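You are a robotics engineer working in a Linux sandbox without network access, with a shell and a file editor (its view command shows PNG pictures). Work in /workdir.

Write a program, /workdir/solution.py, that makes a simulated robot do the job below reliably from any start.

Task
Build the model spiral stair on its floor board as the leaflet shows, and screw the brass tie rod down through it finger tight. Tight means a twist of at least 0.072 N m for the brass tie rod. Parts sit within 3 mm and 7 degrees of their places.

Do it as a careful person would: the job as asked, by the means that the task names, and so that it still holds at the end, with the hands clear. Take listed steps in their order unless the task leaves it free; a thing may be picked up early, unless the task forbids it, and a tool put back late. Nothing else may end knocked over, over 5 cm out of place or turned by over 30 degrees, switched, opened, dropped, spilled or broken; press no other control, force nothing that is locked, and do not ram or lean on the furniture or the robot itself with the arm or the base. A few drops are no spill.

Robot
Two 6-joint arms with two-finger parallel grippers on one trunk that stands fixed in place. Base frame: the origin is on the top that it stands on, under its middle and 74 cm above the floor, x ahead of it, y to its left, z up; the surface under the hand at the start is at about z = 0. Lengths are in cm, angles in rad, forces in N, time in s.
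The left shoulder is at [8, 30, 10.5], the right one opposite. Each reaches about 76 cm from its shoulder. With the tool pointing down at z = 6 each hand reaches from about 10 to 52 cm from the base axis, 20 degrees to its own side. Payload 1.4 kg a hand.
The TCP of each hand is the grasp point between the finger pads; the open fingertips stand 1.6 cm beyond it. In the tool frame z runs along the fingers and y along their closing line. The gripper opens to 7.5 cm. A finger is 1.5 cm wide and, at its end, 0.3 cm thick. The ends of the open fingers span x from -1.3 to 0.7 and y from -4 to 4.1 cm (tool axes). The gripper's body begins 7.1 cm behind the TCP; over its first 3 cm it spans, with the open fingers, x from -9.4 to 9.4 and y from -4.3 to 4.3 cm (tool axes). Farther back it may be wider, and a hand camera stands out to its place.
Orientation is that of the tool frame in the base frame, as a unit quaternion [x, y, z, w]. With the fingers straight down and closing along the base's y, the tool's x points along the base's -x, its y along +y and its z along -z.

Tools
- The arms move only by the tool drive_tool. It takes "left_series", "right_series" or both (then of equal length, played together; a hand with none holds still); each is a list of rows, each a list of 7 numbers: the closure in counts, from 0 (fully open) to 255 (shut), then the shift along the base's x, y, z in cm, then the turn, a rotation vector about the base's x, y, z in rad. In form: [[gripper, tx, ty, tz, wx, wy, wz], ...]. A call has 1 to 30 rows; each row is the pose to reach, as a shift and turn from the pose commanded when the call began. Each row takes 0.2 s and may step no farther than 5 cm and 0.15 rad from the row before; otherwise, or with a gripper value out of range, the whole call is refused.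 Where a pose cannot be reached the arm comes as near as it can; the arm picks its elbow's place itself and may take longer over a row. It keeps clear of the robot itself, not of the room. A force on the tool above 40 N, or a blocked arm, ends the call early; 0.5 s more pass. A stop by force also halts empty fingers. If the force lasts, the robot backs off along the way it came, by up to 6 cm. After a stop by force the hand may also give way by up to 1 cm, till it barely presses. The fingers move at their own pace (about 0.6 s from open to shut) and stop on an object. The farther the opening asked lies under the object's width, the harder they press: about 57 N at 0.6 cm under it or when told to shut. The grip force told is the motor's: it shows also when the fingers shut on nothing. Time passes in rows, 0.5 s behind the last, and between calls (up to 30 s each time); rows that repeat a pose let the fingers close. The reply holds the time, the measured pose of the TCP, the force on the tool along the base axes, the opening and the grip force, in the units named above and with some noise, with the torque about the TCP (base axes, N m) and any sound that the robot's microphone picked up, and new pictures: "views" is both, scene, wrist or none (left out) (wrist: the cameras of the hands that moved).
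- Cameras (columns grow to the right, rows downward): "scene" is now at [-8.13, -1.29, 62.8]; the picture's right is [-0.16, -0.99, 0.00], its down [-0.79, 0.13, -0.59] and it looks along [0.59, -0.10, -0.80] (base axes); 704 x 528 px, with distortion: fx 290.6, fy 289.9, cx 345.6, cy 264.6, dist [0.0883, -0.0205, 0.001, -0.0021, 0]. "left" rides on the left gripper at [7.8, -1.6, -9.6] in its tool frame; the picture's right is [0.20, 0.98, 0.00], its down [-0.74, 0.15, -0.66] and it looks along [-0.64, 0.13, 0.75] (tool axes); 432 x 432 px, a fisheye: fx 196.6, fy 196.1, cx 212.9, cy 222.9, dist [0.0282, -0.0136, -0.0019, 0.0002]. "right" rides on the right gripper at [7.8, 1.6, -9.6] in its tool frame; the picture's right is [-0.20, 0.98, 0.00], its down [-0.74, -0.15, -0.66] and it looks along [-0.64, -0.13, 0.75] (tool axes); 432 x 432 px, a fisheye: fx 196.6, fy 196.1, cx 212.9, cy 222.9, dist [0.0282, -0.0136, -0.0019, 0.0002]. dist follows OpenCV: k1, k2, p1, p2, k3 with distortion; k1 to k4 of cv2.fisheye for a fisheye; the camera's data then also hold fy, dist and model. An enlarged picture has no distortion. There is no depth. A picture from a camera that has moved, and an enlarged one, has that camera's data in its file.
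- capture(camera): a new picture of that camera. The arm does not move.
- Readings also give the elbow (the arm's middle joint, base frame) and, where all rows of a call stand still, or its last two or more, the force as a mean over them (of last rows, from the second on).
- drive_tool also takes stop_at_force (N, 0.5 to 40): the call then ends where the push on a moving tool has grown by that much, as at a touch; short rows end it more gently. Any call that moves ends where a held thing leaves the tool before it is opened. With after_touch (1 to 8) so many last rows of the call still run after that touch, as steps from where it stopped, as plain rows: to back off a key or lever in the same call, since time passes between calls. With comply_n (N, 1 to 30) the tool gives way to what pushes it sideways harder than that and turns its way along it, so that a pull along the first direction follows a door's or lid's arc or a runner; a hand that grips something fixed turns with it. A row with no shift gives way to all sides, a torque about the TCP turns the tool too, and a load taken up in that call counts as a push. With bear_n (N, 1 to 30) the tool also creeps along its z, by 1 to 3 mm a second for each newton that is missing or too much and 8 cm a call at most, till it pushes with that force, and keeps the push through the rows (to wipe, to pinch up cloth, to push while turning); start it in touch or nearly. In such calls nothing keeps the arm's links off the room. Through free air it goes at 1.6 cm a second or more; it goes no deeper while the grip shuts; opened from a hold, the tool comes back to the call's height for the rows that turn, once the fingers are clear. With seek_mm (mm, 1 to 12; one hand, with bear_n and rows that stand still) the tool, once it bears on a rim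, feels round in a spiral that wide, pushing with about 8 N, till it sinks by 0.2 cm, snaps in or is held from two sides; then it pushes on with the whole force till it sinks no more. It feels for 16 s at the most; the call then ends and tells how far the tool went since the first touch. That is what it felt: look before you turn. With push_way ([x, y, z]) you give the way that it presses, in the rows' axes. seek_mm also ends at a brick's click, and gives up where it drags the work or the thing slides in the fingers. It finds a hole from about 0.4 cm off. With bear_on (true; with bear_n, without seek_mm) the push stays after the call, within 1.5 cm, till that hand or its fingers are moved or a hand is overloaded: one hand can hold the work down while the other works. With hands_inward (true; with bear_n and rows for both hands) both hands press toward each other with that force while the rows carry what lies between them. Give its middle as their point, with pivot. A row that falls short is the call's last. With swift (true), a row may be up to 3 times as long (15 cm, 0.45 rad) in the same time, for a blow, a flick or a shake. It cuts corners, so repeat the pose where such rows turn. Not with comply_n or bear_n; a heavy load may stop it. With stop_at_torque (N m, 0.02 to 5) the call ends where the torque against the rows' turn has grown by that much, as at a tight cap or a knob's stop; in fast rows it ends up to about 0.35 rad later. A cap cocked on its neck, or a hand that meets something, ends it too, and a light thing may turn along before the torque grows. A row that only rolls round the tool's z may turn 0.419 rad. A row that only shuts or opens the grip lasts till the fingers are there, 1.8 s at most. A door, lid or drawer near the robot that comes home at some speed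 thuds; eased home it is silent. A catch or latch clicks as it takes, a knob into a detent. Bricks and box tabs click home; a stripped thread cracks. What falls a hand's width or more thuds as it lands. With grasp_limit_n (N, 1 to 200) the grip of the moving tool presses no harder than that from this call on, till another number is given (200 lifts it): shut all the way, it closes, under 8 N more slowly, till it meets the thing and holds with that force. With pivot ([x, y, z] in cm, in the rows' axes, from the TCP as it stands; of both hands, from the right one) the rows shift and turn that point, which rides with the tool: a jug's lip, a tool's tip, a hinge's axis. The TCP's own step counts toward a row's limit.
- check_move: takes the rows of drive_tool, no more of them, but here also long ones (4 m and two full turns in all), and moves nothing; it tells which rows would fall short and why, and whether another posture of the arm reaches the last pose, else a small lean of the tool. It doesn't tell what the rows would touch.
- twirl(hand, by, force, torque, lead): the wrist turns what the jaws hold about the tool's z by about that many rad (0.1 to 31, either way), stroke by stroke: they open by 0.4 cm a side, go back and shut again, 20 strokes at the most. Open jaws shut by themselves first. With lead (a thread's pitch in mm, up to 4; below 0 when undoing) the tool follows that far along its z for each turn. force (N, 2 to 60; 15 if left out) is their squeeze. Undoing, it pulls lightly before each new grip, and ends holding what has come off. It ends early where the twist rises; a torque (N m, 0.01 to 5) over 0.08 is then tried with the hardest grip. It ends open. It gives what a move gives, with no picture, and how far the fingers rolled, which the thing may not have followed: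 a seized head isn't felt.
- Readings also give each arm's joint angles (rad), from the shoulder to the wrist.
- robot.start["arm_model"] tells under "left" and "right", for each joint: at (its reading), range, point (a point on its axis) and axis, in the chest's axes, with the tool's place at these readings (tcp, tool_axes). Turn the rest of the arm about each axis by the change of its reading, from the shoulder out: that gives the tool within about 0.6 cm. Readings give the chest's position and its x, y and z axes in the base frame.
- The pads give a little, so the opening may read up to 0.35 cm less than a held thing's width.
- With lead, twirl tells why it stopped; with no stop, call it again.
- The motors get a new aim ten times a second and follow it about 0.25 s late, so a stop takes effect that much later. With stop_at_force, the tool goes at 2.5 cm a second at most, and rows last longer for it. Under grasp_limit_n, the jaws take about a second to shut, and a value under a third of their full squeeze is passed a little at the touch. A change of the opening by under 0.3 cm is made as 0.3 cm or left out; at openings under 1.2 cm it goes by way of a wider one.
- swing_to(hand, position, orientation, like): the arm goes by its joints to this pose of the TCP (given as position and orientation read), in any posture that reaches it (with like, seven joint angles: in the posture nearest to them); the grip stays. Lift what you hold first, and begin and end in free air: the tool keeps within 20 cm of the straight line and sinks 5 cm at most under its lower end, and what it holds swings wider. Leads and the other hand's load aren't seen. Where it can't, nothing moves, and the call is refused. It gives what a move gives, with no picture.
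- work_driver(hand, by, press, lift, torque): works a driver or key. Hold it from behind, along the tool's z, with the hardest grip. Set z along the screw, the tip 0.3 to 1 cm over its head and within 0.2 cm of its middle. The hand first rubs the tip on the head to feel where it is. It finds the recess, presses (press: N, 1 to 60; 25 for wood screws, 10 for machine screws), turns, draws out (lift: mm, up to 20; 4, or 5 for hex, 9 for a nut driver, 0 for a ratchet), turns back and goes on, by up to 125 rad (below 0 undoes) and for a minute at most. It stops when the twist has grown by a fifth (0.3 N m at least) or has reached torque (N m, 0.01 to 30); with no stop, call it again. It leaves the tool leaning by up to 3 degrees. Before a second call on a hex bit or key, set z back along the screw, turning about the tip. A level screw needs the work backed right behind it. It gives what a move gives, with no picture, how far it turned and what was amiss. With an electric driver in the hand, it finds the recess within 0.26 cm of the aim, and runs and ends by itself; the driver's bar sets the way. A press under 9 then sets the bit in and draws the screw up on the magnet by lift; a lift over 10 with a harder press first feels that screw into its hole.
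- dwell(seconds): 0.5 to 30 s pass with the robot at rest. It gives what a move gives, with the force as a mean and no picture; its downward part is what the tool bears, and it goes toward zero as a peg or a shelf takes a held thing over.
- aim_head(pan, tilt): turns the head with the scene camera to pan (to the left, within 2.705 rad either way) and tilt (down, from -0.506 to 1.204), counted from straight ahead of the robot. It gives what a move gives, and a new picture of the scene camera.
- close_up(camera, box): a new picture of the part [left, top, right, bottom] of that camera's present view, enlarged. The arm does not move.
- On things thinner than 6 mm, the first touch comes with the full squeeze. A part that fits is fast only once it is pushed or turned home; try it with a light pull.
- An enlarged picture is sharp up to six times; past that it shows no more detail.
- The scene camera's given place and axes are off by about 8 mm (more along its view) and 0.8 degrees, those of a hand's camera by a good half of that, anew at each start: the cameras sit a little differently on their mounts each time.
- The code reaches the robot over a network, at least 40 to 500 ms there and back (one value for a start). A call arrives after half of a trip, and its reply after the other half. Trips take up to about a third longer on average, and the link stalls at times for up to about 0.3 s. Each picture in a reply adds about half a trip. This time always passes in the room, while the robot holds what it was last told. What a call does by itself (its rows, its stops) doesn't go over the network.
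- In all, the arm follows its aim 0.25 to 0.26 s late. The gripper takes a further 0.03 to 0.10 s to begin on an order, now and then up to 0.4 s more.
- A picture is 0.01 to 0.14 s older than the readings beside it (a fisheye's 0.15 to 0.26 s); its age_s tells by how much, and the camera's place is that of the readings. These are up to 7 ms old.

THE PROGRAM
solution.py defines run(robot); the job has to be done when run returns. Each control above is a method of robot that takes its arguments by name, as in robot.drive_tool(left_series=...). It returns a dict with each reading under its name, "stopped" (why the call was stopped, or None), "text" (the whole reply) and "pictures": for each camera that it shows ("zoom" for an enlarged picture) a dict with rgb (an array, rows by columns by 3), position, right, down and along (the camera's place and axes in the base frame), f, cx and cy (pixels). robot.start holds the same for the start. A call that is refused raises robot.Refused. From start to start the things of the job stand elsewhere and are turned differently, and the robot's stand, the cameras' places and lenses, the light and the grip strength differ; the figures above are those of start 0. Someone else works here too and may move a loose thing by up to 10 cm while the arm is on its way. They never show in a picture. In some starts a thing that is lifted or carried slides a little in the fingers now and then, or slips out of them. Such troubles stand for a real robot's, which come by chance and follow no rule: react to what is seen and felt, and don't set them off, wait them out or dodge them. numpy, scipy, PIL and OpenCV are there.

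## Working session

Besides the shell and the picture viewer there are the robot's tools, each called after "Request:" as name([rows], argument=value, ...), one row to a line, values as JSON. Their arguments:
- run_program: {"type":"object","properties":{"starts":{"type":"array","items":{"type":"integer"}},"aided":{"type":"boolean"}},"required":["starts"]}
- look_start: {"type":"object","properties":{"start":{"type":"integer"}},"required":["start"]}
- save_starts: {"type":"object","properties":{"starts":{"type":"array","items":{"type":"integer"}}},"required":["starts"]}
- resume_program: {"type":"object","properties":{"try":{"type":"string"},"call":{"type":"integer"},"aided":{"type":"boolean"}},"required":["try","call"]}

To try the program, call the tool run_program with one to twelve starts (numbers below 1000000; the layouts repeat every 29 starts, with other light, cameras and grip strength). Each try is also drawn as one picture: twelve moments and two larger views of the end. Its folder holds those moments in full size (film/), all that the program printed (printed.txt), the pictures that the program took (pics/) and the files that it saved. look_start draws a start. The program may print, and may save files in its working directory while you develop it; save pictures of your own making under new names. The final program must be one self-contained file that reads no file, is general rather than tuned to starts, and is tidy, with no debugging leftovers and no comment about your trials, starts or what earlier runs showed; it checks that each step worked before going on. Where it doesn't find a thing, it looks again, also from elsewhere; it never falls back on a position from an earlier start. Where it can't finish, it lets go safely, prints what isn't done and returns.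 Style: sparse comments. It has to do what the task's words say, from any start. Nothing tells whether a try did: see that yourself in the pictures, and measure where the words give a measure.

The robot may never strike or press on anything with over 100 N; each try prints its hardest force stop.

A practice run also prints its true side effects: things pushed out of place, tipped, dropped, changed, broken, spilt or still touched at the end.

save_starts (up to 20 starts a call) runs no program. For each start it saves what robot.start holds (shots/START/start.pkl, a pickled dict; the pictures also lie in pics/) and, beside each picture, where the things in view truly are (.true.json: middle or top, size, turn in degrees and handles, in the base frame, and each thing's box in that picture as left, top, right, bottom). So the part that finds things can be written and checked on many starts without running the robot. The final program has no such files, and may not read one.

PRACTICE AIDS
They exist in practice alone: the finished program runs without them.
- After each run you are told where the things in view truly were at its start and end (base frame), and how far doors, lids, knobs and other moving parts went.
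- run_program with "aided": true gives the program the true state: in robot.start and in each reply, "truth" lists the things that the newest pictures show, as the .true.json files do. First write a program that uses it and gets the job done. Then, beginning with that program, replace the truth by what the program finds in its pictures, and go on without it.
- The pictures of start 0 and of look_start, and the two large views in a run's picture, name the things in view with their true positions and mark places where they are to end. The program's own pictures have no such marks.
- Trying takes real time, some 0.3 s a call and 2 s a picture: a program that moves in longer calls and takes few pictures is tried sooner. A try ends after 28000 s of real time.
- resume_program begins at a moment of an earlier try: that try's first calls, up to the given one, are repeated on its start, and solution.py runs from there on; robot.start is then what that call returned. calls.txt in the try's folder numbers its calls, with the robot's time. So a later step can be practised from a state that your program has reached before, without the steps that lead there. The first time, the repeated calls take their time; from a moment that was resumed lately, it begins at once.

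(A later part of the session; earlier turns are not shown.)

```bash
cd /workdir; cat src/c_models.py src/c_search.py
```

```text
# ---------------------------------------------------------------- the parts and the gripper

STEP_TURN, RISE, SPIGOT = math.radians(30), 1.5, 0.6
FIRST_TURN, FLOOR_Z, PEDESTAL_Z = math.radians(150), 2.0, 3.2
TREADS = 9
ROD_SHAFT, ROD_FOOT, STAND_Z = 15.7, 0.6, 5.4


def capped(top, side):
    return lambda n: top if n[2] > 0.3 else side


def bore(z):
    return Solid(turned([(0.228, z - 0.01), (0.228, z + 0.003)], 20), BORE)


def spigot(z, turn):
    profile = [(0.505, z), (0.505, z + SPIGOT - 0.125), (0.405, z + SPIGOT)]
    return [Solid(turned(profile, 4, turn + np.pi / 4), capped(STEEL, SHINY)), bore(z + SPIGOT)]


def hub(z0, z1):
    return Solid(turned([(1.0, z0), (1.0, z1 - 0.055), (0.945, z1)]), BLACK)


def plate(a0, a1):
    arc = np.linspace(a0, a1, 2 + int((a1 - a0) / 0.1))
    return [Solid([polar(r, a, z) for z in heights for r, angles in ((5.6, arc), (0.62, (a0, a1))) for a in angles], paint)
            for heights, paint in (((0.12, 0.345), capped(WOOD, EDGE)), ((0, 0.12), BLACK))]


def railing(posts, angles, heights):
    line = [polar(6.0, a, z) for a, z in zip(angles, heights)]
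    solids = [Solid(tube(a, b, 0.133), WOOD) for a, b in zip(line, line[1:])]
    for a in posts:
        solids.append(Solid(tube(polar(6.0, a, 0.3), polar(6.0, a, np.interp(a, angles, heights)), 0.092), BLACK))
        solids.append(Solid(block([5.5, 6.12], [-0.13, 0.13], [0, 0.3]) @ rz(a).T, BLACK, outline=False))
    return solids


def tread_model():
    angles = np.linspace(-0.236, 0.236, 5)
    return ([hub(0, RISE)] + spigot(RISE, STEP_TURN) + plate(-STEP_TURN / 2, STEP_TURN / 2)
            + railing([0], angles, 5.83 + RISE * angles / STEP_TURN))


def landing_model():
    angles = np.r_[np.linspace(-0.236, 0.264, 5), np.linspace(0.39, 1.021, 6)]
    return ([hub(0, RISE), bore(RISE)] + plate(-STEP_TURN / 2, 2 * STEP_TURN)
            + railing([0, 0.436, 0.873], angles, np.minimum(5.83 + RISE * angles / STEP_TURN, 6.59)))


def board_model():
    mat = block([3.41, 6.82], [-1.1, 1.1], [FLOOR_Z, FLOOR_Z + 0.02]) @ rz(math.radians(115)).T
    return [Solid(block([-9, 9], [-9, 9], [0, FLOOR_Z]), capped(FLOOR, PLINTH)),
            Solid(block([8, 9], [-9, 9], [FLOOR_Z, 6.3]), WALL),
            Solid(block([-2.05, 8], [-9, -8], [FLOOR_Z, 6.3]), WALL),
            Solid(turned([(1.3, FLOOR_Z), (1.3, FLOOR_Z + 0.22), (0.95, FLOOR_Z + 0.25)]), BLACK),
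            hub(FLOOR_Z, PEDESTAL_Z), Solid(mat, RED)] + spigot(PEDESTAL_Z, FIRST_TURN)


@functools.lru_cache(None)
def gripper_model(gap):
    tip = [[0.4, -0.038, 1.6], [0.4, 0.259, 1.6], [-0.894, -0.072, 1.312], [-0.894, 0.078, 1.312]]
    middle = [[0.409, 0.093, -0.951], [0.409, 0.746, -0.951], [-2.955, 0.075, -0.951], [-2.955, 0.375, -0.951]]
    root = [[0.45, 0.29, -4.8], [0.444, 2.405, -4.8], [-6.46, 0.326, -4.8], [-6.46, 2.2, -4.8]]
    carrier = block([-8.5, 0.7], [0.1, 2.5], [-7, -4.6])
    solids = [Solid((np.array(points) + [0, gap / 2, 0]) * [1, side, 1], HAND, outline)
              for side in (-1, 1) for points, outline in ((tip + middle, True), (middle + root, True), (carrier, False))]
    return solids + [Solid(block([-9.4, 0.9], [-4.5, 4.5], [-10, -6.3]), HAND, outline=False)]


def rod_model():
    knob = [(0.75, ROD_SHAFT), (0.8, ROD_SHAFT + 0.05), (0.8, ROD_SHAFT + 1.02), (0.27, ROD_SHAFT + 1.25)]
    finial = [(0.27, 17.1), (0.426, 17.29), (0.426, 17.53), (0.245, 17.72), (0.06, 17.92)]
    return [Solid(turned(profile, 24), BRASS) for profile in ([(0.19, 0), (0.19, ROD_SHAFT)], knob, finial)]


def stand_model():
    return [Solid(block([-2, 2], [-2, 2], [0.5, STAND_Z]), BLOCK), Solid(block([-2.9, 2.9], [-2.9, 2.9], [0, 0.5]), BLOCK)]


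def seat(level):
    """Where the part of this level belongs, in the board's frame."""
    return pose(rz(FIRST_TURN + level * STEP_TURN), [0, 0, PEDESTAL_Z + level * RISE])


def dots(solids, cell):
    """Balls, as rows of place and radius, that cover the solids' surfaces."""
    points = []
    for s in solids:
        corners = s.points[ConvexHull(s.points).simplices]
        n = int(2 * s.radius / cell * 2) + 2
        mix = np.array([[i, j, n - i - j] for i in range(n + 1) for j in range(n + 1 - i)]) / n
        points.append((mix @ corners).reshape(-1, 3))
    points = np.vstack(points)
    _, group = np.unique(np.floor(points / cell + 0.5), axis=0, return_inverse=True)
    count = np.bincount(group.ravel())
    return np.c_[np.stack([np.bincount(group.ravel(), c) / count for c in points.T], 1), np.full(len(count), 0.35 * cell)]


def carried(T, balls):
    return np.c_[apply(T, balls[:, :3]), balls[:, 3]]


def placed(solids, T):
    """The solids moved by T, to be joined to others as one model."""
    copies = [copy.copy(s) for s in solids]
    for s in copies:
        s.points, s.centre, s.normals = apply(T, s.points), apply(T, s.centre), s.normals @ T[:3, :3].T
        s.offsets = s.offsets + s.normals @ T[:3, 3]
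    return copies
# ---------------------------------------------------------------- finding things on the table

def evidence(view, hiding=()):
    """Maps from -1 to 1 of how wooden and how black each pixel is; 0 where something known is in the way."""
    r, g, b = np.moveaxis(cv2.GaussianBlur(view.rgb, (0, 0), 0.6), 2, 0)
    total = r + g + b
    orange = 2 * np.minimum(1.3 * (r - g), g - b) / (total + 40)
    wood = np.clip((orange - 0.13) / 0.08, -1, 1)
    dark = np.minimum(np.clip((250 - total) / 70, -1, 1), -wood)
    uv = np.stack(np.meshgrid(np.arange(view.w), np.arange(view.h)), -1)
    shown = view.inside(uv, 1).astype(np.float32)
    if hiding:
        coarse = uv[1::3, 1::3]
        free = np.isinf(cast(hiding, view.eye, view.rays(coarse.reshape(-1, 2)))[0]).reshape(coarse.shape[:2])
        shown *= cv2.resize(free.astype(np.float32), (view.w, view.h)) > 0.9
    return {'wood': wood * shown, 'dark': dark * shown, 'rail': cv2.dilate(wood, np.ones((5, 5))) * shown}


def part_pattern(a0, a1, rail):
    """Groups of a part's points, each with its map and weight."""
    fan = np.linspace(a0 + 0.13, a1 - 0.13, 2 if a1 < 0.5 else 5)
    beside = [polar(r, a + side * 0.6 / r, 0.2) for r in (2.5, 3.7, 5) for a, side in ((a0, -1), (a1, 1))]
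    return [('wood', 0.3, [polar(r, a, 0.3) for r in (2.6, 3.8, 5.0) for a in fan]),
            ('dark', 0.3, list(ring(0.7, 0.9, 6))),
            ('wood', -0.2, beside + [polar(6.4, a, 0.2) for a in fan]),
            ('dark', -0.15, list(ring(1.9, 0.6, 8))),
            ('rail', 0.05, [polar(6, a, z) for a, z in rail])]


def board_pattern():
    across = np.linspace(-7, 7, 6)
    return [('wood', 0.35, [[x, y, FLOOR_Z] for x in (-8, -4, 4, 7) for y in (-7, -3.5, 0, 8)]),
            ('dark', 0.2, list(ring(0.6, 2.7, 6))),
            ('wood', -0.15, [[-10.5, t, 1] for t in across] + [[t, 10.5, 1] for t in across]),
            ('wood', -0.3, [[8.5, t, 4.5] for t in across] + [[t, -8.5, 4.5] for t in np.linspace(-1, 7, 6)])]


def rod_pattern():
    return [('wood', 0.3, list(ring(0.35, 16.3, 5))),
            ('rail', 0.25, [[0, 0, z] for z in np.arange(7, 15.5, 1.2)]),
            ('wood', 0.2, list(ring(1.2, 3.5, 6))),
            ('wood', -0.25, list(ring(1.7, 16.3, 8)) + list(ring(1.3, 12, 8)))]


class Kind:
    def __init__(self, name, solids, pattern, cell=0.9, fan=(0, 0)):
        self.name, self.solids, self.pattern, self.fan = name, solids, pattern, fan
        self.balls = dots(solids, cell)


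TREAD = Kind('tread', tread_model(), part_pattern(-STEP_TURN / 2, STEP_TURN / 2, [(-0.15, 5.4), (0, 5.83), (0.15, 6.26)]),
             fan=(-STEP_TURN / 2, STEP_TURN / 2))
LANDING = Kind('landing', landing_model(), part_pattern(-STEP_TURN / 2, 2 * STEP_TURN, [(0, 5.83), (0.45, 6.59), (0.9, 6.59)]),
               fan=(-STEP_TURN / 2, 2 * STEP_TURN))
BOARD = Kind('floor board', board_model(), board_pattern(), 1.6)
ROD = Kind('tie rod', rod_model(), rod_pattern())
STAND = Kind('rod stand', stand_model(), None, 1.6)


def search(pattern, view, maps, low, high, rest=np.eye(4), cell=0.3, turns=60, most=12):
    """Best poses, with their scores, of a thing that rests on the table between two corners."""
    groups = [(name, weight / len(points), apply(rest, points)) for name, weight, points in pattern]
    pad = int(max(np.linalg.norm(points[:, :2], axis=1).max() for _, _, points in groups) / cell) + 2
    nx, ny = (np.subtract(high, low) / cell).astype(int) + 1
    x, y = np.meshgrid(low[0] + np.arange(-pad, nx + pad) * cell, low[1] + np.arange(-pad, ny + pad) * cell, indexing='ij')
    layers = {}
    best, best_turn = np.full((nx, ny), -9, np.float32), np.zeros((nx, ny))
    for turn in np.arange(turns) * 2 * np.pi / turns:
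        score = np.zeros((nx, ny), np.float32)
        for name, weight, points in groups:
            for i, j, k in np.round(points @ rz(turn).T / cell).astype(int):
                if (name, weight, k) not in layers:
                    uv = view.project(np.stack([x, y, np.full(x.shape, k * cell)], -1))
                    layers[name, weight, k] = np.float32(weight) * view.sample(uv, maps[name])
                score += layers[name, weight, k][pad + i:pad + i + nx, pad + j:pad + j + ny]
        best_turn[score > best] = turn
        best = np.maximum(best, score)
    found = []
    for _ in range(most):
        i, j = np.unravel_index(best.argmax(), best.shape)
        top = np.where(np.hypot(x - x[pad + i, 0], y - y[0, pad + j])[pad:-pad, pad:-pad] < 2, best, -9)
        ii, jj = np.nonzero(top > best[i, j] - 0.02)
        turn = np.angle(np.exp(1j * best_turn[ii, jj]).sum())
        found.append((float(best[i, j]), pose(rz(turn), [low[0] + ii.mean() * cell, low[1] + jj.mean() * cell, 0]) @ rest))
        best[top > -9] = -9
    return found
```

```bash
cd /workdir; cat src/d_arm.py src/e_plan.py
```

```text
# ---------------------------------------------------------------- the arms

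OPEN = 3.8


class Chain:
    """Closed-form kinematics of one arm, for single poses or arrays of them."""
    USED = [0, 1, 3, 4, 5, 6]

    def __init__(self, model, chest):
        self.start = np.array(model['at'])[self.USED]
        self.lo, self.hi = np.array(model['range'])[self.USED].T
        points = np.array(model['point'])[self.USED] + chest
        axes = unit(np.array(model['axis'])[self.USED])
        tool = pose(ortho(np.array(model['tool_axes']).T), np.array(model['tcp']) + chest)
        for j in range(6):
            R = rot(-axes[j] * self.start[j])
            back = pose(R, points[j] - R @ points[j])
            points[j:], axes[j:], tool = apply(back, points[j:]), axes[j:] @ R.T, back @ tool
        self.sign = round(axes[0, 2])
        self.base = points[0] * [1, 1, 0]
        self.shoulder = (points[1] - self.base) * [1, 0, 1]
        self.upper, self.fore = np.diff(points[1:4], axis=0) * [1, 0, 1]
        self.neck = (points[4] - points[3]) * UP
        self.zero = np.round(tool[:3, :3])
        self.offset = self.zero.T @ (tool[:3, 3] - points[3] - self.neck) * [1, 0, 1]

    def links(self, q):
        """Tool poses, and the places of shoulder, elbow, wrist pitch joint and wrist centre."""
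        q = np.asarray(q, float)
        R = rz(self.sign * q[..., 0])
        joints = [self.base + R @ self.shoulder]
        for j, link in enumerate((self.upper, self.fore, self.neck)):
            R = R @ about(1, q[..., j + 1])
            joints.append(joints[-1] + R @ link)
        R = R @ about(0, self.sign * q[..., 4]) @ about(1, q[..., 5]) @ self.zero
        T = np.zeros(q.shape[:-1] + (4, 4))
        T[..., :3, :3], T[..., :3, 3], T[..., 3, 3] = R, joints[-1] + R @ self.offset, 1
        return T, np.stack(joints, -2)

    def fk(self, q):
        return self.links(q)[0]

    def jacobian(self, q):
        T = self.fk(q + np.vstack([np.zeros(6), np.eye(6) * 1e-5]))
        spin = T[1:, :3, :3] @ T[0, :3, :3].T
        return np.c_[T[1:, :3, 3] - T[0, :3, 3], spin[:, 2, 1], spin[:, 0, 2], spin[:, 1, 0]].T * 1e5

    def ik(self, T):
        """Elbow-up joint angles; NaN beyond the arm's length."""
        wrist = T[..., :3, 3] - T[..., :3, :3] @ self.offset - self.base
        swing = np.arctan2(wrist[..., 1], wrist[..., 0])
        M = rz(-swing) @ T[..., :3, :3] @ self.zero.T * self.sign
        pitch = np.arctan2(M[..., 0, 1], M[..., 2, 1]) % (2 * np.pi)
        x = np.hypot(wrist[..., 0], wrist[..., 1]) - self.shoulder[0] - self.neck[2] * np.sin(pitch)
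        z = wrist[..., 2] - self.shoulder[2] - self.neck[2] * np.cos(pitch)
        a, b = np.linalg.norm(self.upper), np.linalg.norm(self.fore)
        with np.errstate(invalid='ignore'):
            bend = np.arccos((x * x + z * z - a * a - b * b) / (2 * a * b))
        lift = np.arctan2(x, z) - np.arctan2(b * np.sin(bend), a + b * np.cos(bend))
        elbow = bend - math.atan2(self.fore[0], self.fore[2])
        return np.stack([self.sign * swing, lift, elbow, pitch - lift - elbow,
                         np.arccos(np.clip(M[..., 1, 1] * self.sign, -1, 1)),
                         np.arctan2(M[..., 1, 0], -M[..., 1, 2])], -1)

    def spare(self, q):
        """How far the joints are from their limits and from a stretched elbow."""
        room = np.minimum(q - self.lo, self.hi - q).min(-1)
        return np.nan_to_num(np.minimum(room, q[..., 2] - 0.45), nan=-1.0)


class Link:
    """The robot, with its latest readings."""

    def __init__(self, robot):
        self.robot, self.now = robot, robot.start
        self.white = {camera: table_colour(picture['rgb']) for camera, picture in robot.start['pictures'].items()}

    def call(self, name, **arguments):
        reply = getattr(self.robot, name)(**arguments)
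        self.now = {**self.now, **reply}
        DBG.call(name, arguments, reply)  #D
        return reply

    def picture(self, camera, box=None):
        if box is None:
            picture = self.call('capture', camera=camera)['pictures'][camera]
        else:
            picture = self.call('close_up', camera=camera, box=[int(round(b)) for b in box])['pictures']['zoom']
        return View(picture, self.white[camera])


class Halted(Exception):
    """A move ended early."""


class Arm:
    FRICTION = np.array([11, 17, 17, 14, 11, 11]) / 1000
    SCATTER = np.array([1.5, 2.5, 2.5, 1.7, 1.2, 1.2]) / 1000
    SUBSETS = np.array(list(itertools.product([0, 1], repeat=6)), float)

    def __init__(self, link, side):
        self.link, self.side = link, side
        self.chain = Chain(link.now['arm_model'][side], np.array(link.now['chest position']))
        self.aim = self.chain.start.copy()
        self.closure = 0
        self.slack = np.array([self.FRICTION, self.FRICTION])
        self.mount = np.eye(4)
        self.lean, self.offset = np.eye(3), np.zeros(3)
        self.camera = None

    def read(self, name):
        return np.array(self.link.now[f'{self.side}_{name}'], float)

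    @property
    def gap(self):
        return float(self.read('finger_gap'))

    @property
    def joints(self):
        """The coarse joint readings, sharpened by the finer reading of the tool's pose."""
        q = self.read('joint angles')[Chain.USED]
        told = pose(Rotation.from_quat(self.read('orientation')).as_matrix(), self.read('position'))
        weight = np.array([100, 100, 100, 1200, 1200, 1200.0])
        J = self.chain.jacobian(q) * weight[:, None]
        return q + np.linalg.solve(J.T @ J + 1500 ** 2 * np.eye(6), J.T @ (between(self.chain.fk(q), told) * weight))

    def links(self, q):
        """As the chain gives them, but with the lean and offset that the camera has shown."""
        T, joints = self.chain.links(q)
        T = T @ pose(self.lean)
        T[..., :3, 3] += self.offset
        return T, joints + self.offset

    @property
    def tool(self):
        return self.links(self.joints)[0]

    def solve(self, T):
        T = T @ pose(self.lean.T)
        T[..., :3, 3] -= self.offset
        return self.chain.ik(T)

    def anchor(self, seen, known):
        """Corrects lean and offset so that a pose seen in the tool's frame falls on its known pose."""
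        true, told = known @ inv(seen), self.chain.fk(self.joints)
        self.lean, self.offset = told[:3, :3].T @ true[:3, :3], true[:3, 3] - told[:3, 3]

    def body(self):
        return gripper_model(round(self.gap, 1)), np.eye(4)

    def send(self, qs, **options):
        for i in range(0, len(qs), 30):
            origin = self.chain.fk(self.aim)
            part = np.clip(qs[i:i + 30], self.chain.lo + 0.004, self.chain.hi - 0.004)
            rows = [[int(self.closure)] + between(origin, T).tolist() for T in self.chain.fk(part)]
            reply = self.link.call('drive_tool', **{self.side + '_series': rows}, **options)
            self.aim = part[-1]
            if reply.get('stopped'):
                self.aim = self.joints
                raise Halted(reply['stopped'])

    def follow(self, qs, hold=2):
        """Leads each joint along the path by its friction, then lets the command rest on the path's end."""
        qs = np.array(qs)
        before = self.joints
        way, lead = np.zeros(6), []
        for step, whole in zip(np.diff(np.vstack([before, qs]), axis=0), qs - before):
            way = np.where(np.abs(step) > 1e-3 / len(qs), np.sign(step), way)
            lead.append(way * np.where(way > 0, self.slack[0], self.slack[1]))
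        rows = qs + lead
        self.send(np.vstack([rows] + [rows[-1]] * hold + [qs[-1]]))
        return way

    def path(self, qs, speed=3.5):
        """Rows through these joint angles, eased in and out."""
        corners = np.vstack([self.joints, qs])
        dense = np.vstack([np.linspace(a, b, 12)[:-1] for a, b in zip(corners, corners[1:])] + [corners[-1]])
        T = self.chain.fk(dense)
        turn = np.linalg.norm(np.diff(T[:, :3, :3], axis=0), axis=(1, 2)) / math.sqrt(2)
        shift = np.linalg.norm(np.diff(T[:, :3, 3], axis=0), axis=1)
        length = np.r_[0, np.cumsum(np.maximum(shift / speed, turn / min(0.1, 0.04 * speed)) + 1e-9)]
        count = int(math.ceil(length[-1] + min(2.0, length[-1])))
        pace = np.minimum(np.minimum(np.arange(1, count + 1), np.arange(count, 0, -1)), 3.0)
        at = np.cumsum(pace) / pace.sum() * length[-1]
        return np.stack([np.interp(at, length, column) for column in dense.T], 1)

    def line(self, goal, speed=2.0):
        start = self.tool
        d = between(start, goal)
        qs = self.solve(np.array([nudge(start, d * s) for s in np.linspace(0, 1, 7)[1:]]))
        if self.chain.spare(qs).min() < -0.005:
            raise Halted('out of reach')
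        self.follow(self.path(qs, speed))

    def settle(self, goal, near=(0.04, 0.04, 0.06), angle=0.012, rounds=8):
        """Creeps up on a pose with short pulses of as few joints as will do."""
        weight = 1 / np.r_[near, [angle] * 3]
        for _ in range(rounds):
            q = self.joints
            miss = between(self.tool, goal) * weight
            DBG.say('    settle', miss / weight * [10, 10, 10, 57, 57, 57], level=2)  #D
            if np.abs(miss).max() < 1:
                return True
            J = self.chain.jacobian(q) * weight[:, None]
            Js = J * self.SUBSETS[:, None]
            steps = np.linalg.solve(Js.transpose(0, 2, 1) @ Js + 400 * np.eye(6), (miss @ Js)[..., None])[..., 0]
            cost = np.square(miss - steps @ J.T).sum(1) + self.SUBSETS @ np.square(J * self.SCATTER).sum(0)
            step = steps[1 + cost[1:].argmin()]
            step[np.abs(step) < 1e-3] = 0
            self.pulse(q, step)
        return np.abs(between(self.tool, goal) * weight).max() < 1

    def pulse(self, q, step):
        way = self.follow([q + step])
        moved = (self.joints - q) * way
        DBG.say('      pulse', step * 1000, 'got', (self.joints - q) * 1000, 'slack', np.where(way > 0, self.slack[0], self.slack[1]) * np.abs(way) * 1000, level=2)  #D
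        short = np.abs(step) - moved
        short = np.where(moved < 7e-4, np.maximum(short, 0.003), 0.6 * short)
        self.slack += np.array([way > 0, way < 0]) * np.clip(short, -0.006, 0.006)
        self.slack = np.clip(self.slack, 0.002, 0.045)

    def grip(self, gap, rows=2, **options):
        self.closure = int(np.clip(round(255 * (1 - gap / 7.5)), 0, 255))
        self.send([self.joints] * rows, **options)

    def look(self, points=None, margin=1.15):
        """A picture of the hand camera in the tool's frame, enlarged to take in these points of that frame."""
        box = None
        if points is not None:
            uv = self.camera.project(points)
            half = np.clip(np.ptp(uv, axis=0).max() * margin / 2, 36, 130)
            middle = np.clip((uv.min(0) + uv.max(0)) / 2, half, self.camera.w - half)
            box = np.r_[middle - half, middle + half]
        view = self.link.picture(self.side, box)
        return view.moved(self.mount @ inv(self.chain.fk(self.joints)))

    def calibrate(self):
        """Finds where the camera really sits, from the fingers in its pictures."""
        self.camera = self.look()
        for gap, reach in ((None, 1.0), (OPEN, 0.2)):
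            if gap is None:
                views = [self.camera]
            else:
                self.grip(gap)
                views = [self.look(), self.look(block([-3, 0.4], [-gap / 2 - 0.5, gap / 2 + 0.5], [-2, 1.6]))]
            F, share, _ = fit(*self.body(), views, (), reach, None, (1, 1, 1, 0.004, 0.004, 0.004))
            DBG.say('mount', self.side, between(np.eye(4), F) * [1, 1, 1, 57, 57, 57], share)  #D
            if share > 0.5:
                self.mount, self.camera = inv(F) @ self.mount, self.camera.moved(inv(F))
# ---------------------------------------------------------------- keeping clear

def gripper_boxes(side, gap):
    g, cam = gap / 2, 1.7 if side == 'right' else -1.7
    spans = np.array([[-1.7, 0.45, -g - 0.5, g + 0.5, 0.4, 1.6], [-3.1, 0.45, -g - 0.8, g + 0.8, -1.2, 0.4],
                      [-4.7, 0.45, -g - 1.6, g + 1.6, -3, -1.2], [-6.3, 0.45, -g - 2.4, g + 2.4, -4.7, -3],
                      [-8.5, 0.7, -g - 2.5, g + 2.5, -7, -4.6], [-9.4, 0.9, -4.5, 4.5, -10.1, -6.3],
                      [-9, -1, -4, 4, -17, -10], [-1, 7, cam / 2 - 1.3, cam / 2 + 1.3, -14.5, -10],
                      [6.4, 10, cam - 1.7, cam + 1.7, -12, -8.4]])
    return spans.reshape(-1, 3, 2).mean(2), np.diff(spans.reshape(-1, 3, 2))[..., 0] / 2


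def box_distance(points, middles, halves):
    return np.sqrt(np.square(np.maximum(np.abs(points[:, None] - middles) - halves, 0)).sum(2)).min(1)


def strung(a, b, radius):
    n = int(np.linalg.norm(np.subtract(b, a)) / (0.6 * radius)) + 2
    return np.c_[np.linspace(a, b, n), np.full(n, radius)]


class Room:
    """Obstacles as balls, over the table and in front of the leaning leaflets."""
    CLUTTER, LEAFLET_SLOPE = 2.5, 0.5

    def __init__(self, balls, back):
        self.balls, self.back = balls, back

    def clearance(self, arm, qs, gap, load=None, low=False):
        """Least distance at each row of joint angles; with low, fingers and load may go down to the table."""
        T, joints = arm.links(np.atleast_2d(qs))
        R, p = T[:, :3, :3], T[:, :3, 3]
        middles, halves = gripper_boxes(arm.side, gap)
        corners = (middles[:, None] + halves[:, None] * block([-1, 1], [-1, 1], [-1, 1])).reshape(-1, 3)
        if load is not None:
            corners = np.vstack([load[:, :3], corners])
        outer = corners @ R.transpose(0, 2, 1) + p[:, None]
        room = np.minimum(outer[:, -40 if low else 0:, 2].min(1) - self.CLUTTER,
                          (self.back + self.LEAFLET_SLOPE * outer[..., 2] - outer[..., 0]).min(1))

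        span = np.linalg.norm(corners - [0, 0, -6], axis=1).max() + 4
        i, j = np.nonzero(cdist(p - 6 * R[:, :, 2], self.balls[:, :3]) - self.balls[:, 3] < span)
        local = np.einsum('nk,nkl->nl', self.balls[j, :3] - p[i], R[i])
        distance = box_distance(local, middles, halves)
        if load is not None and len(local):
            distance = np.minimum(distance, cdist(local, load[:, :3]).min(1) - load[0, 3])
        np.minimum.at(room, i, distance - self.balls[j, 3])

        along = np.linspace(0, 1, 6)[:, None, None]
        upper = joints[:, 0] + along * (joints[:, 1] - joints[:, 0])
        own = np.einsum('snk,nkl->snl', upper - p, R).reshape(-1, 3)
        room = np.minimum(room, box_distance(own, middles, halves).reshape(6, -1).min(0) - 4.0)
        fore = np.vstack([joints[:, k] + along * (joints[:, k + 1] - joints[:, k]) for k in (1, 2)])
        tall = self.balls[self.balls[:, 2] + self.balls[:, 3] > fore[..., 2].min() - 10]
        if len(tall):
            room = np.minimum(room, (cdist(fore.reshape(-1, 3), tall[:, :3]) - tall[:, 3]).min(1).reshape(12, -1).min(0) - 4.2)
        return np.minimum(room, 4.0)

    def route(self, arm, goal, gap, load=None):
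        """Corners of a free path through joint space, or None."""
        start = arm.joints
        rng = np.random.default_rng(1)
        ends = np.array([start, goal])
        at_ends = self.clearance(arm, ends, gap, load)

        def apart(A, B):
            return (cdist(arm.chain.fk(A)[:, :3, 3], arm.chain.fk(B)[:, :3, 3]) + 12 * cdist(A, B, 'chebyshev'))

        def free(qs, margin):
            need = np.minimum(margin, (at_ends - 0.3 + 0.12 * apart(qs, ends)).min(1))
            return self.clearance(arm, qs, gap, load) >= need

        for margin, count in ((2.5, 0), (2.5, 250), (2.0, 600), (1.2, 900)):
            share = np.clip(rng.uniform(-0.5, 1.5, (count, 1)), 0, 1)
            T = arm.chain.fk(start + share * (goal - start))
            spread = rng.choice([3, 6, 12], count)[:, None]
            T[:, :3, 3] += np.c_[rng.normal(size=(count, 2)) * spread, rng.uniform(0, 14, count)]
            out = rz(np.arctan2(T[:, 1, 3] - arm.chain.base[1], T[:, 0, 3] - arm.chain.base[0]))
            T[:, :3, :3] = (out @ about(1, -rng.uniform(0, 0.5, count)) @ rz(rng.normal(size=count) * 0.3)
                            @ out.transpose(0, 2, 1) @ T[:, :3, :3])
            vias = arm.chain.ik(T)
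            vias = vias[arm.chain.spare(vias) > 0.06]
            nodes = np.vstack([ends, vias[free(vias, margin + 0.3)][:200] if len(vias) else vias])
            cost = apart(nodes, nodes) + 8
            checked = set()
            for _ in range(350):
                lengths, before = dijkstra(cost, indices=1, return_predecessors=True)
                if np.isinf(lengths[0]):
                    break
                way = [0]
                while way[-1] != 1:
                    way.append(before[way[-1]])
                for a, b in zip(way, way[1:]):
                    if (a, b) not in checked:
                        if not free(np.linspace(nodes[a], nodes[b], 2 + int(cost[a, b] / 2)), margin).all():
                            cost[a, b] = cost[b, a] = np.inf
                            break
                        checked.add((a, b))
                else:
                    return nodes[way[1:]]
        return None


# ---------------------------------------------------------------- grasps of a hub

class Grasps:
    """All ways to take a part by its hub: tool poses in the part's frame, each with a cost of its own."""

    def __init__(self, kind):
        yaw, tilt = (a.ravel() for a in np.meshgrid(np.radians(np.arange(0, 360, 15)), [0.27, 0.42, 0.56, 0.7]))
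        middle, half = np.mean(kind.fan), np.ptp(kind.fan) / 2
        over_plate = np.abs(np.abs(wrap(yaw - middle)) - np.pi / 2) < half + 0.55
        R = tool_axes(yaw, tilt)
        corner = np.c_[-0.4 * np.cos(yaw), -0.4 * np.sin(yaw), np.where(over_plate, 0.6, 0.35)]
        T = np.array([pose(r, c - r @ [0.4, 0, 1.6]) for r, c in zip(R, corner)])
        railing = kind.balls[kind.balls[:, 2] > 0.8]
        railing = railing[np.hypot(railing[:, 0], railing[:, 1]) > 4, :3]
        room = np.array([min(box_distance(apply(inv(raised(t, h)), railing), *gripper_boxes(side, OPEN)).min()
                             for h in (0, 1.5, 3) for side in ('left', 'right')) for t in T])
        hidden = np.clip(np.abs(wrap(yaw + np.pi - middle + 0.25)) - 1.7, 0, 2)
        cost = 3 * np.abs(tilt - 0.42) + 0.6 * over_plate + 0.9 * hidden + 1 / np.clip(room, 0.1, 2.5)
        self.poses, self.cost = T[room > 0.9], cost[room > 0.9]


GRASPS = {kind: Grasps(kind) for kind in (TREAD, LANDING)}


def effort(arm, room, stages, grasps, loads=None):
    """How awkward each grasp is while its part goes through these poses; infinite where it can't be done."""
    qs = arm.solve(np.array(stages)[:, None] @ grasps)
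    spare = arm.chain.spare(qs).min(0)
    clear = np.zeros(len(grasps))
    ok = spare > 0.07
    if ok.any():
        clear[ok] = room.clearance(arm, qs[:, ok].reshape(-1, 6), OPEN, low=True).reshape(len(stages), -1).min(0)
    reach = np.linalg.norm(stages[0][:2, 3] - arm.chain.base[:2])
    cost = 0.25 / np.clip(spare, 0.01, 0.4) + 2 / np.clip(clear, 0.01, 3) + (max(reach - 34, 0) / 9) ** 2
    return np.where(ok & (clear > 0.6), cost, np.inf)
```

```bash
cd /workdir; cat src/f_1world.py src/z_dbg.py src/x_exp5.py src/x_exp4.py dev/lib.py dev/mont.py
```

```text
# ---------------------------------------------------------------- what stands where

class Thing:
    def __init__(self, kind, T):
        self.kind, self.T = kind, T

    @property
    def body(self):
        return self.kind.solids, self.T

    @property
    def balls(self):
        return carried(self.T, self.kind.balls)


def upright(T, z=0.0):
    return pose(rz(heading(T)), [T[0, 3], T[1, 3], z])


def detect(kind, view, known, low, high, most=6, rest=np.eye(4)):
    """Things of this kind that the view shows between two corners of the table, the surest first."""
    found = []
    maps = evidence(view, known)
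    for score, T in search(kind.pattern, view, maps, low, high, rest, turns=1 if kind is ROD else 60, most=most):
        if score > 0.45:
            T, share, agree = fit(kind.solids, T, [view], known, 1.0 if kind is BOARD else 0.5,
                                  sigma=(1, 1, 0.5, 0.03, 0.03, 0.2))
            DBG.say('   detect', kind.name, score, show(T), share, agree, level=2)  #D
            if share > 0.6 and agree > 30 and share + score > 1.3:
                found.append((share + score, T))
    return sorted(found, key=lambda f: -f[0])


class World:
    """The board, the stack on it (in the board's frame), the loose parts and the rod."""
    LOW, HIGH = np.array([0, -50]), np.array([54, 52])

    def __init__(self, link):
        self.link = link
        self.arms = [Arm(link, side) for side in ('left', 'right')]
        self.board = self.rod = self.stand = None
        self.stack, self.parts = [], []

    def stacked(self, levels=None):
        """The parts on the board; with levels, as they will stand when there are so many."""
        poses = self.stack if levels is None else [seat(k) for k in range(levels)]
        return [Thing(TREAD if k < TREADS else LANDING, self.board.T @ T) for k, T in enumerate(poses)]

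    def things(self, skip=()):
        every = [self.board, self.rod, self.stand] + self.parts + (self.stacked() if self.board else [])
        return [t for t in every if t is not None and t not in skip]

    def room(self, arm, things):
        balls = [t.balls for t in things] + [strung([0, 0, 3], [0, 0, 55], 3.3), ring_of_balls([0, 0, 1.5], 3.0, 2.0)]
        for other in self.arms:
            balls.append(strung(other.chain.base + [0, 0, 1], other.chain.base + [0, 0, 9], 4.5))
            if other is not arm:
                T, joints = other.links(other.joints)
                line = np.vstack([joints, apply(T, [[-4.4, 0, -7], [0, 0, -1]])])
                balls += [strung(a, b, 5.0) for a, b in zip(line, line[1:])] + [strung(*apply(T, [[0, 0, -12], [8, 0, -10]]), 3)]
        backs = [t.balls[:, 0].max() + 0.8 for t in self.things()]
        self.back = max(backs + [getattr(self, 'back', 0), self.board.T[0, 3] + 16 if self.board else 46])
        return Room(np.vstack(balls), self.back)

    def arm_bodies(self):
        bodies = []
        for arm in self.arms:
            T, joints = arm.links(arm.joints)
            line = np.vstack([arm.chain.base, joints, apply(T, [[-4.4, 0, -9]])])
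            bodies += [([Solid(tube(a, b, 4.2), HAND) for a, b in zip(line, line[1:])], np.eye(4)), (arm.body()[0], T)]
        return bodies

    def scene_views(self):
        """Enlarged pictures that together cover the table, each with the corners of its piece."""
        whole = self.link.picture('scene')
        xs, ys = np.linspace(self.LOW[0], self.HIGH[0], 3), np.linspace(self.LOW[1], self.HIGH[1], 4)
        for (x0, x1), (y0, y1) in itertools.product(zip(xs, xs[1:]), zip(ys, ys[1:])):
            yield self.scene_zoom(whole, block([x0 - 3, x1 + 3], [y0 - 3, y1 + 3], [0, 7])), (x0, y0), (x1, y1)

    def scene_zoom(self, whole, points):
        uv, size = whole.project(points), np.array([whole.w, whole.h])
        half = size * np.clip((np.ptp(uv, axis=0) / size).max(), 1 / 6, 1) / 2
        middle = np.clip((uv.min(0) + uv.max(0)) / 2, half, size - half)
        return self.link.picture('scene', np.r_[middle - half, middle + half])

    def gather(self, view, low, high, hiding):
        """Adds the parts and the rod that this view shows and that are not known yet."""
        hiding = hiding + [t.body for t in [self.board] + self.stacked()]
        found = [(quality, kind, T) for kind in (TREAD, LANDING) if self.missing(kind)
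                 for quality, T in detect(kind, view, hiding, low, high)]
        for quality, kind, T in sorted(found, key=lambda f: -f[0]):
            twins = [p for p in self.parts if np.linalg.norm(p.T[:2, 3] - T[:2, 3]) < 2.5]
            if all(quality > p.quality + 0.05 for p in twins):
                part = Thing(kind, upright(T))
                part.quality = quality
                self.parts = [p for p in self.parts if p not in twins] + [part]

    def missing(self, kind):
        have = sum(t.kind is kind for t in self.parts + self.stacked())
        return (TREADS if kind is TREAD else 1) - have

    def survey(self):
        """Finds the board, the loose parts and the rod in the scene camera's pictures."""
        hiding = self.arm_bodies()
        whole = self.link.picture('scene')
        guess = max(search(BOARD.pattern, whole, evidence(whole, hiding), self.LOW + 9, self.HIGH - 9, cell=0.6, most=1))[1]
        close = self.scene_zoom(whole, apply(guess, block([-12, 12], [-12, 12], [0, 7])))
        found = detect(BOARD, close, hiding + [t.body for t in (self.stacked() if self.board else [])], guess[:2, 3] - 3, guess[:2, 3] + 3, 2)
        if not found:
            return False
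        self.board = Thing(BOARD, upright(found[0][1]))
        level = self.board.T @ inv(found[0][1])
        DBG.say('board', show(found[0][1]))  #D
        DBG.draw('board', [close], [(BOARD.solids, found[0][1])])  #D
        self.parts = []
        for view, low, high in self.scene_views():
            self.gather(view, low, high, hiding)
            DBG.keep('survey', [view], low=low, high=high)  #D
        guesses = search(ROD.pattern, whole, evidence(whole, hiding + [self.board.body]), self.LOW, self.HIGH, pose(None, ROD_FOOT * UP), turns=1, most=3)
        for score, guess in guesses:
            close = self.scene_zoom(whole, apply(guess, block([-5, 5], [-5, 5], [-1, 20])))
            found = detect(ROD, close, hiding, guess[:2, 3] - 3, guess[:2, 3] + 3, 1, pose(None, ROD_FOOT * UP))
            if found:
                self.rod, self.stand = Thing(ROD, upright(found[0][1], ROD_FOOT)), Thing(STAND, upright(found[0][1]))
                DBG.draw('rod', [close], [(ROD.solids, found[0][1])])  #D
                break
        return True


def ring_of_balls(centre, r, radius):
    return np.c_[ring(r, 0, 10) + centre, np.full(10, radius)]
import pickle, time, os
np.set_printoptions(precision=2, suppress=True, linewidth=220)
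class Dbg:
    def __init__(self):
        self.log = []; self.n = 0; self.k = 0; self.t = 0; self.level = 2; self.data = []; self.truth = None; self.quiet = False
    def call(self, name, args, reply):
        self.n += 1; self.t = reply.get('t', self.t)
        if reply.get('truth'): self.truth = reply['truth']
        self.log.append((name, args, {k: v for k, v in reply.items() if k not in ('pictures', 'truth')}))
        if reply.get('stopped'): self.say('STOPPED', reply['stopped'])
        txt = reply.get('text', '')
        for line in txt.split('\n'):
            if any(w in line.lower() for w in ('sound', 'heard', 'thud', 'click', 'crack', 'short', 'slip', 'slid')): self.say('TEXT', line[:200])
    def say(self, *a, level=1):
        if level <= self.level: print(f'[{self.n} {self.t:.0f}s]', *[round(float(x), 3) if isinstance(x, (float, np.floating)) else x for x in a])
    def draw(self, tag, views, bodies, hidden=()):
        if self.quiet: return
        ims = []
        for view in views:
            k = 1.5 if view.w < 500 else 1
            im = cv2.resize(np.clip(np.ascontiguousarray(view.rgb[:, :, ::-1]) * 1.15, 0, 255).astype(np.uint8), None, fx=k, fy=k, interpolation=cv2.INTER_CUBIC)
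            for i, (S, T) in enumerate(bodies):
                c = contour(S, T, view, [b for j, b in enumerate(bodies) if j != i] + list(hidden), 5.0)
                if not c: continue
                uv = view.project(apply(T, c['local']))
                off, st = find_edges(view, uv, c['normal'], c['step'], 3)
                for u, o, s in zip(uv, off, st):
                    cv2.circle(im, tuple(np.round(((u + 0.5) * k - 0.5) * 16).astype(int)), 16, (0, 255, 0) if abs(o) < 1.3 and s > 7 else (255, 0, 255), -1, cv2.LINE_AA, 4)
            ims.append(im)
        H = max(i.shape[0] for i in ims)
        cv2.imwrite(f'd{self.n:04d}_{tag}.jpg', np.hstack([np.pad(i, ((0, H - i.shape[0]), (0, 0), (0, 0))) for i in ims]), [cv2.IMWRITE_JPEG_QUALITY, 88])
    def keep(self, tag, views, **info):
        vs = []
        for v in views:
            v = copy.copy(v); v.rgb = cv2.imencode('.png', np.clip(v.rgb, 0, 255).round().astype(np.uint8))[1]; vs.append(v.__dict__)
        self.data.append((tag, self.n, vs, info))
    def save(self):
        pickle.dump((self.log, self.data), open('data.pkl', 'wb'))
DBG = Dbg()
def show(T): return np.r_[T[:3, 3], np.degrees([heading(T), math.atan2(T[0, 2], T[2, 2]), math.atan2(T[1, 2], T[2, 2])])]
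U = np.array([10, 10, 10, 57.3, 57.3, 57.3])
def park(world, arm):
    side = np.sign(arm.chain.base[1])
    out = side * 0.95
    return arm.solve(pose(tool_axes(out, 0.45), arm.chain.base + polar(29, out, 25)))
def run(robot):
    t0 = time.time()
    link = Link(robot)
    world = World(link)
    try:
        for arm in world.arms:
            arm.calibrate()
            T = arm.tool
            arm.follow(arm.path([arm.solve(pose(tool_axes(0, 0.2), T[:3, 3] + [0, 0, 6])), arm.solve(pose(tool_axes(0, 0.48), [T[0, 3] - 1, T[1, 3], 25])), park(world, arm)]))
        link.call('aim_head', pan=0, tilt=1.0)
        world.survey()
        print('BOARD', show(world.board.T), 'ROD', world.rod and show(world.rod.T))
        for p in world.parts: print(p.kind.name, apply(p.T, [2.6, 0, 0]), np.degrees(heading(p.T)).round(), round(p.quality, 2))
        print('MISSING', world.missing(TREAD), world.missing(LANDING))
    finally:
        DBG.save()
        print('real', time.time() - t0)
def show(T): return np.r_[T[:3, 3], np.degrees([heading(T), math.atan2(T[0, 2], T[2, 2]), math.atan2(T[1, 2], T[2, 2])])]
def level(arm, T_local, share=1.0):
    tool = arm.tool
    R = onto((tool @ T_local)[:3, 2], UP)
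    arm.lean = arm.lean @ tool[:3, :3].T @ R @ tool[:3, :3]
    DBG.say('lean', np.degrees(rotvec(arm.lean)))
def run(robot):
    t0 = time.time()
    link = Link(robot)
    arm = Arm(link, 'right')
    try:
        arm.calibrate()
        tread = pose(rz(np.radians(-127)), [18.76, -7.12, 0])
        board = pose(rz(0), [32.5, -8, 0])
        tilt = 0.4
        G = pose(tool_axes(np.radians(-132), tilt)); G[:3, 3] = np.array([0, 0, 0.62]) - G[:3, :3] @ [0.05, 0, 1.53]
        arm.follow(arm.path([arm.solve(pose(tool_axes(0.3, 0.35), [36, -25, 15])), arm.solve(pose(tool_axes(1.4, 0.35), [22, -10, 14])), arm.solve(raised(tread @ G, 7))]))
        grip = lambda: [(gripper_model(arm.gap), np.eye(4))]
        v = arm.look(); tool = arm.tool; w = v.moved(tool)
        c = search(TREAD_PATTERN, w, evidence(w, [(gripper_model(arm.gap), tool)]), tread[:2, 3] - 5, tread[:2, 3] + 5, most=2)
        DBG.say([(s, show(T)) for s, T in c])
        L, share, n = fit(TREAD, inv(tool) @ c[0][1], [v], grip(), (10, 6, 3, 2), spacing=2)
        DBG.draw('hover', [v], [(TREAD, L)] + grip()); DBG.say('tread', show(tool @ L), share, n)
        level(arm, L)
        for h in (3.0, 0.0):
            tread = arm.tool @ L
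            goal = raised(tread @ G, h)
            arm.line(goal); arm.settle(goal, (0.08, 0.08, 0.06), 0.02)
            L = inv(arm.tool) @ tread
            vs = [arm.look(), arm.look(apply(L, block([-1.2, 5], [-1.3, 1.3], [0, 2.1])))]
            L, share, n = fit(TREAD, L, vs[:1], grip(), (6, 3, 2), spacing=2)
            L, share, n = fit(TREAD, L, vs, grip(), (6, 3, 2))
            DBG.draw('near', vs, [(TREAD, L)] + grip()); DBG.say('tread', show(arm.tool @ L), share, n)
            level(arm, L); DBG.say('tread', show(arm.tool @ L))
        DBG.say('grasp miss', between(inv(L), G))
        arm.grip(0, grasp_limit_n=30)
        DBG.say('gap', arm.gap, arm.read('gripper_force'))
        def held(L, others=[]):
            vs = [arm.look(), arm.look(apply(L, block([-1.2, 4], [-1.3, 1.3], [-1.5, 2.1])))]
            L, share, n = fit(TREAD, L, vs[:1], grip() + others, (6, 3, 2), spacing=2)
            L, share, n = fit(TREAD, L, vs, grip() + others, (6, 3, 2))
            DBG.draw('held', vs, [(TREAD, L)] + grip()); DBG.say('held', between(G, inv(L)) * [10, 10, 10, 57, 57, 57], share, n)
            return L
        L = held(L)
        arm.line(raised(arm.tool, 8))
        L = held(L)
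        goal = board @ seat(0)
        arm.follow(arm.path([arm.solve(raised(goal, 5.5) @ inv(L))]))
        v = arm.look(); tool = arm.tool; w = v.moved(tool)
        c = search(BOARD_PATTERN, w, evidence(w, [(gripper_model(arm.gap), tool), (TREAD, tool @ L)]), board[:2, 3] - 4, board[:2, 3] + 4, most=2)
        DBG.say([(s, show(T)) for s, T in c])
        B, share, n = fit(BOARD, inv(tool) @ c[0][1], [v], grip() + [(TREAD, L)], (20, 14, 10, 6, 3, 2), spacing=3)
        DBG.draw('board', [v], [(BOARD, B), (TREAD, L)] + grip()); DBG.say('board', show(tool @ B), share, n)
        level(arm, B)
        board = arm.tool @ B
        for h in (2.0, 0.85, 0.85, 0.55, 0.3, 0.1, 0.0):
            goal = raised(board @ seat(0), h) @ inv(L)
            if np.linalg.norm(between(arm.tool, goal)[:3]) > 0.5: arm.line(goal)
            ok = arm.settle(goal, (0.03, 0.03, 0.05), rounds=8 if h > 0.6 else 4)
            B = inv(arm.tool) @ board
            vs = [arm.look(), arm.look(np.vstack([apply(L, block([-1.2, 3], [-1.3, 1.3], [0, 2.1])), apply(B, block([-1.4, 1.4], [-1.4, 1.4], [2, 3]))]))]
            for use in (vs[:1], vs):
                L, s1, n1 = fit(TREAD, L, use, grip() + [(BOARD, B)], (5, 3, 2))
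                B, s2, n2 = fit(BOARD, B, use, grip() + [(TREAD, L)], (5, 3, 2))
            DBG.draw('place', vs, [(BOARD, B), (TREAD, L)] + grip())
            DBG.keep('place', vs, L=L, B=B, gap=arm.gap)
            level(arm, B)
            board = arm.tool @ B
            DBG.say('H', h, ok, 'rel', show(inv(B @ seat(0)) @ L), s1, s2, 'board', show(board), 'held', between(G, inv(L)) * [10, 10, 10, 57, 57, 57], 'F', arm.read('contact_force'))
        arm.grip(3.2)
        vs = [arm.look(), arm.look(np.vstack([apply(L, block([-1.2, 3], [-1.3, 1.3], [0, 2.1])), apply(B, block([-1.4, 1.4], [-1.4, 1.4], [2, 3]))]))]
        for use in (vs[:1], vs):
            L, s1, n1 = fit(TREAD, L, use, grip() + [(BOARD, B)], (5, 3, 2))
            B, s2, n2 = fit(BOARD, B, use, grip() + [(TREAD, L)], (5, 3, 2))
        DBG.draw('free', vs, [(BOARD, B), (TREAD, L)] + grip())
        DBG.say('released rel', show(inv(B @ seat(0)) @ L), s1, s2)
        arm.line(raised(arm.tool, 6))
    finally:
        DBG.save()
        print('real', time.time() - t0)
import glob,os
for f in ['a_geom.py','b_vis.py','c_models.py','c_search.py','d_arm.py']+sorted(os.path.basename(x) for x in glob.glob('/workdir/src/[ef]_*.py'))+['z_dbg.py']: exec(compile(open('/workdir/src/'+f).read(),f,'exec'))
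def unpack(d):
    v=View.__new__(View); v.__dict__.update(d); v.rgb=cv2.imdecode(d['rgb'],1).astype(np.float32); return v
def load(run):
    log,data=pickle.load(open(glob.glob(f'/workdir/runs/{run}*/data.pkl')[0],'rb'))
    return log,[(t,n,[unpack(v) for v in vs],i) for t,n,vs,i in data]
def show(T): return np.r_[T[:3, 3], np.degrees([heading(T), math.atan2(T[0, 2], T[2, 2]), math.atan2(T[1, 2], T[2, 2])])]
U=np.array([10,10,10,57.3,57.3,57.3])
os.makedirs('/tmp/w',exist_ok=True); os.chdir('/tmp/w')
import sys, cv2, numpy as np
out, cols, size = sys.argv[1], int(sys.argv[2]), int(sys.argv[3])
ims=[]
for f in sys.argv[4:]:
    im=cv2.imread(f); s=size/max(im.shape[:2])
    im=cv2.resize(im,None,fx=s,fy=s,interpolation=cv2.INTER_AREA if s<1 else cv2.INTER_CUBIC)
    cv2.putText(im,f.split('/')[-1][:-4],(3,14),0,0.45,(0,255,255),1)
    ims.append(im)
H=max(i.shape[0] for i in ims); W=max(i.shape[1] for i in ims)
ims=[np.pad(i,((0,H-i.shape[0]),(0,W-i.shape[1]),(0,0))) for i in ims]
while len(ims)%cols: ims.append(np.zeros_like(ims[0]))
cv2.imwrite(out,np.vstack([np.hstack(ims[i:i+cols]) for i in range(0,len(ims),cols)]))
```

```bash
cd /workdir; ls runs/008_start0 runs/008_start0/pics shots/0 shots/0/pics; cat shots/0/pics/000_scene.true.json | head -c 2500; python3 dev/mont.py /tmp/w/m.jpg 3 660 $(for s in 0 1 2 8 9 10; do ls runs/008_start$s/pics/*scene.png | tail -1; done)
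```

```text
runs/008_start0:
calls.txt
d0013_board.jpg
data.pkl
film
film.png
pics
printed.txt
solution.py

runs/008_start0/pics:
000_left.json
000_left.png
000_right.json
000_right.png
000_scene.json
000_scene.png
001_left.json
001_left.png
003_left.json
003_left.png
004_zoom.json
004_zoom.png
007_right.json
007_right.png
009_right.json
009_right.png
010_zoom.json
010_zoom.png
013_scene.json
013_scene.png
014_scene.json
014_scene.png
015_zoom.json
015_zoom.png
016_scene.json
016_scene.png
017_zoom.json
017_zoom.png
018_zoom.json
018_zoom.png
019_zoom.json
019_zoom.png
020_zoom.json
020_zoom.png
021_zoom.json
021_zoom.png
022_zoom.json
022_zoom.png
023_zoom.json
023_zoom.png
025_zoom.json
025_zoom.png
026_zoom.json
026_zoom.png

shots/0:
pics
start.pkl

shots/0/pics:
000_left.json
000_left.png
000_left.true.json
000_right.json
000_right.png
000_right.true.json
000_scene.json
000_scene.png
000_scene.true.json
{"time_s": 0.0, "things": [{"name": "stair floor board", "centre": [32.5, -8.0, 3.2], "size": [18.0, 18.0, 6.3], "yaw": -90.0, "tilt": 0, "foot_top_z": [0.0, 6.3], "box": [301, 235, 387, 317]}, {"name": "stair tread", "centre": [44.3, 15.2, 3.3], "size": [7.2, 3.2, 6.7], "yaw": -130.0, "tilt": 0, "foot_top_z": [0.0, 6.7], "box": [236, 241, 262, 263]}, {"name": "stair tread", "centre": [15.7, -24.9, 3.3], "size": [7.2, 3.2, 6.7], "yaw": -155.0, "tilt": 0, "foot_top_z": [0.0, 6.7], "box": [415, 318, 454, 347]}, {"name": "stair tread", "centre": [34.1, 8.7, 3.3], "size": [7.2, 3.2, 6.7], "yaw": 165.0, "tilt": 0, "foot_top_z": [0.0, 6.7], "box": [262, 268, 282, 296]}, {"name": "stair tread", "centre": [23.8, 8.8, 3.3], "size": [7.2, 3.2, 6.7], "yaw": 57.0, "tilt": 0, "foot_top_z": [0.0, 6.7], "box": [253, 299, 290, 330]}, {"name": "stair tread", "centre": [17.0, 18.1, 3.3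], "size": [7.2, 3.2, 6.7], "yaw": -55.0, "tilt": 0, "foot_top_z": [0.0, 6.7], "box": [210, 329, 246, 372]}, {"name": "stair tread", "centre": [42.8, -29.6, 3.3], "size": [7.2, 3.2, 6.7], "yaw": 51.0, "tilt": 0, "foot_top_z": [0.0, 6.7], "box": [401, 221, 426, 248]}, {"name": "stair tread", "centre": [17.2, -9.2, 3.3], "size": [7.2, 3.2, 6.7], "yaw": -127.0, "tilt": 0, "foot_top_z": [0.0, 6.7], "box": [343, 325, 378, 348]}, {"name": "stair tread", "centre": [26.7, -26.8, 3.3], "size": [7.2, 3.2, 6.7], "yaw": 8.0, "tilt": 0, "foot_top_z": [0.0, 6.7], "box": [410, 266, 432, 303]}, {"name": "stair tread", "centre": [33.4, 23.6, 3.3], "size": [7.2, 3.2, 6.7], "yaw": -114.0, "tilt": 0, "foot_top_z": [0.0, 6.7], "box": [193, 277, 225, 302]}, {"name": "stair landing", "centre": [47.1, -1.9, 3.4], "size": [7.2, 6.9, 6.8], "yaw": -101.0, "tilt": 0, "foot_top_z": [0.0, 6.8], "box": [298, 214, 325, 248]}, {"name": "brass tie rod", "centre": [25.4, 19.1, 9.6], "size": [1.6, 1.6, 18.0], "yaw": 90.0, "tilt": 1, "foot_top_z": [0.6, 18.6], "box": [191, 275, 223, 313]}, {"name": "fire log pack", "centre": [35.0, 35.0, 0.9], "size": [6.2, 4.2, 1.7], "yaw": -82.0, "tilt": 0, "foot_top_z": [0.0, 1.7], "box": [138, 281, 174, 306]}, {"name": "brick panel pack", "centre": [24.5, 35.0, 0.8], "size": [8.1, 4.8, 1.6], "yaw": -10.0, "tilt": 0, "foot_top_z": [0.0, 1.6], "box": [124, 316, 167, 357]}, {"name": "brown card box right lid wing", "centre": [32.5, 45.9, 0.2], "handles": [[33.8, 44.3, 0.2]], "moves": "turns", "axis": [-1.0, 0.0, 0.0], "pivot": [32.3, 47.8, 0.2], "now": 0.0, "shut_open": [90.0, 0.0], "box": [95, 
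```

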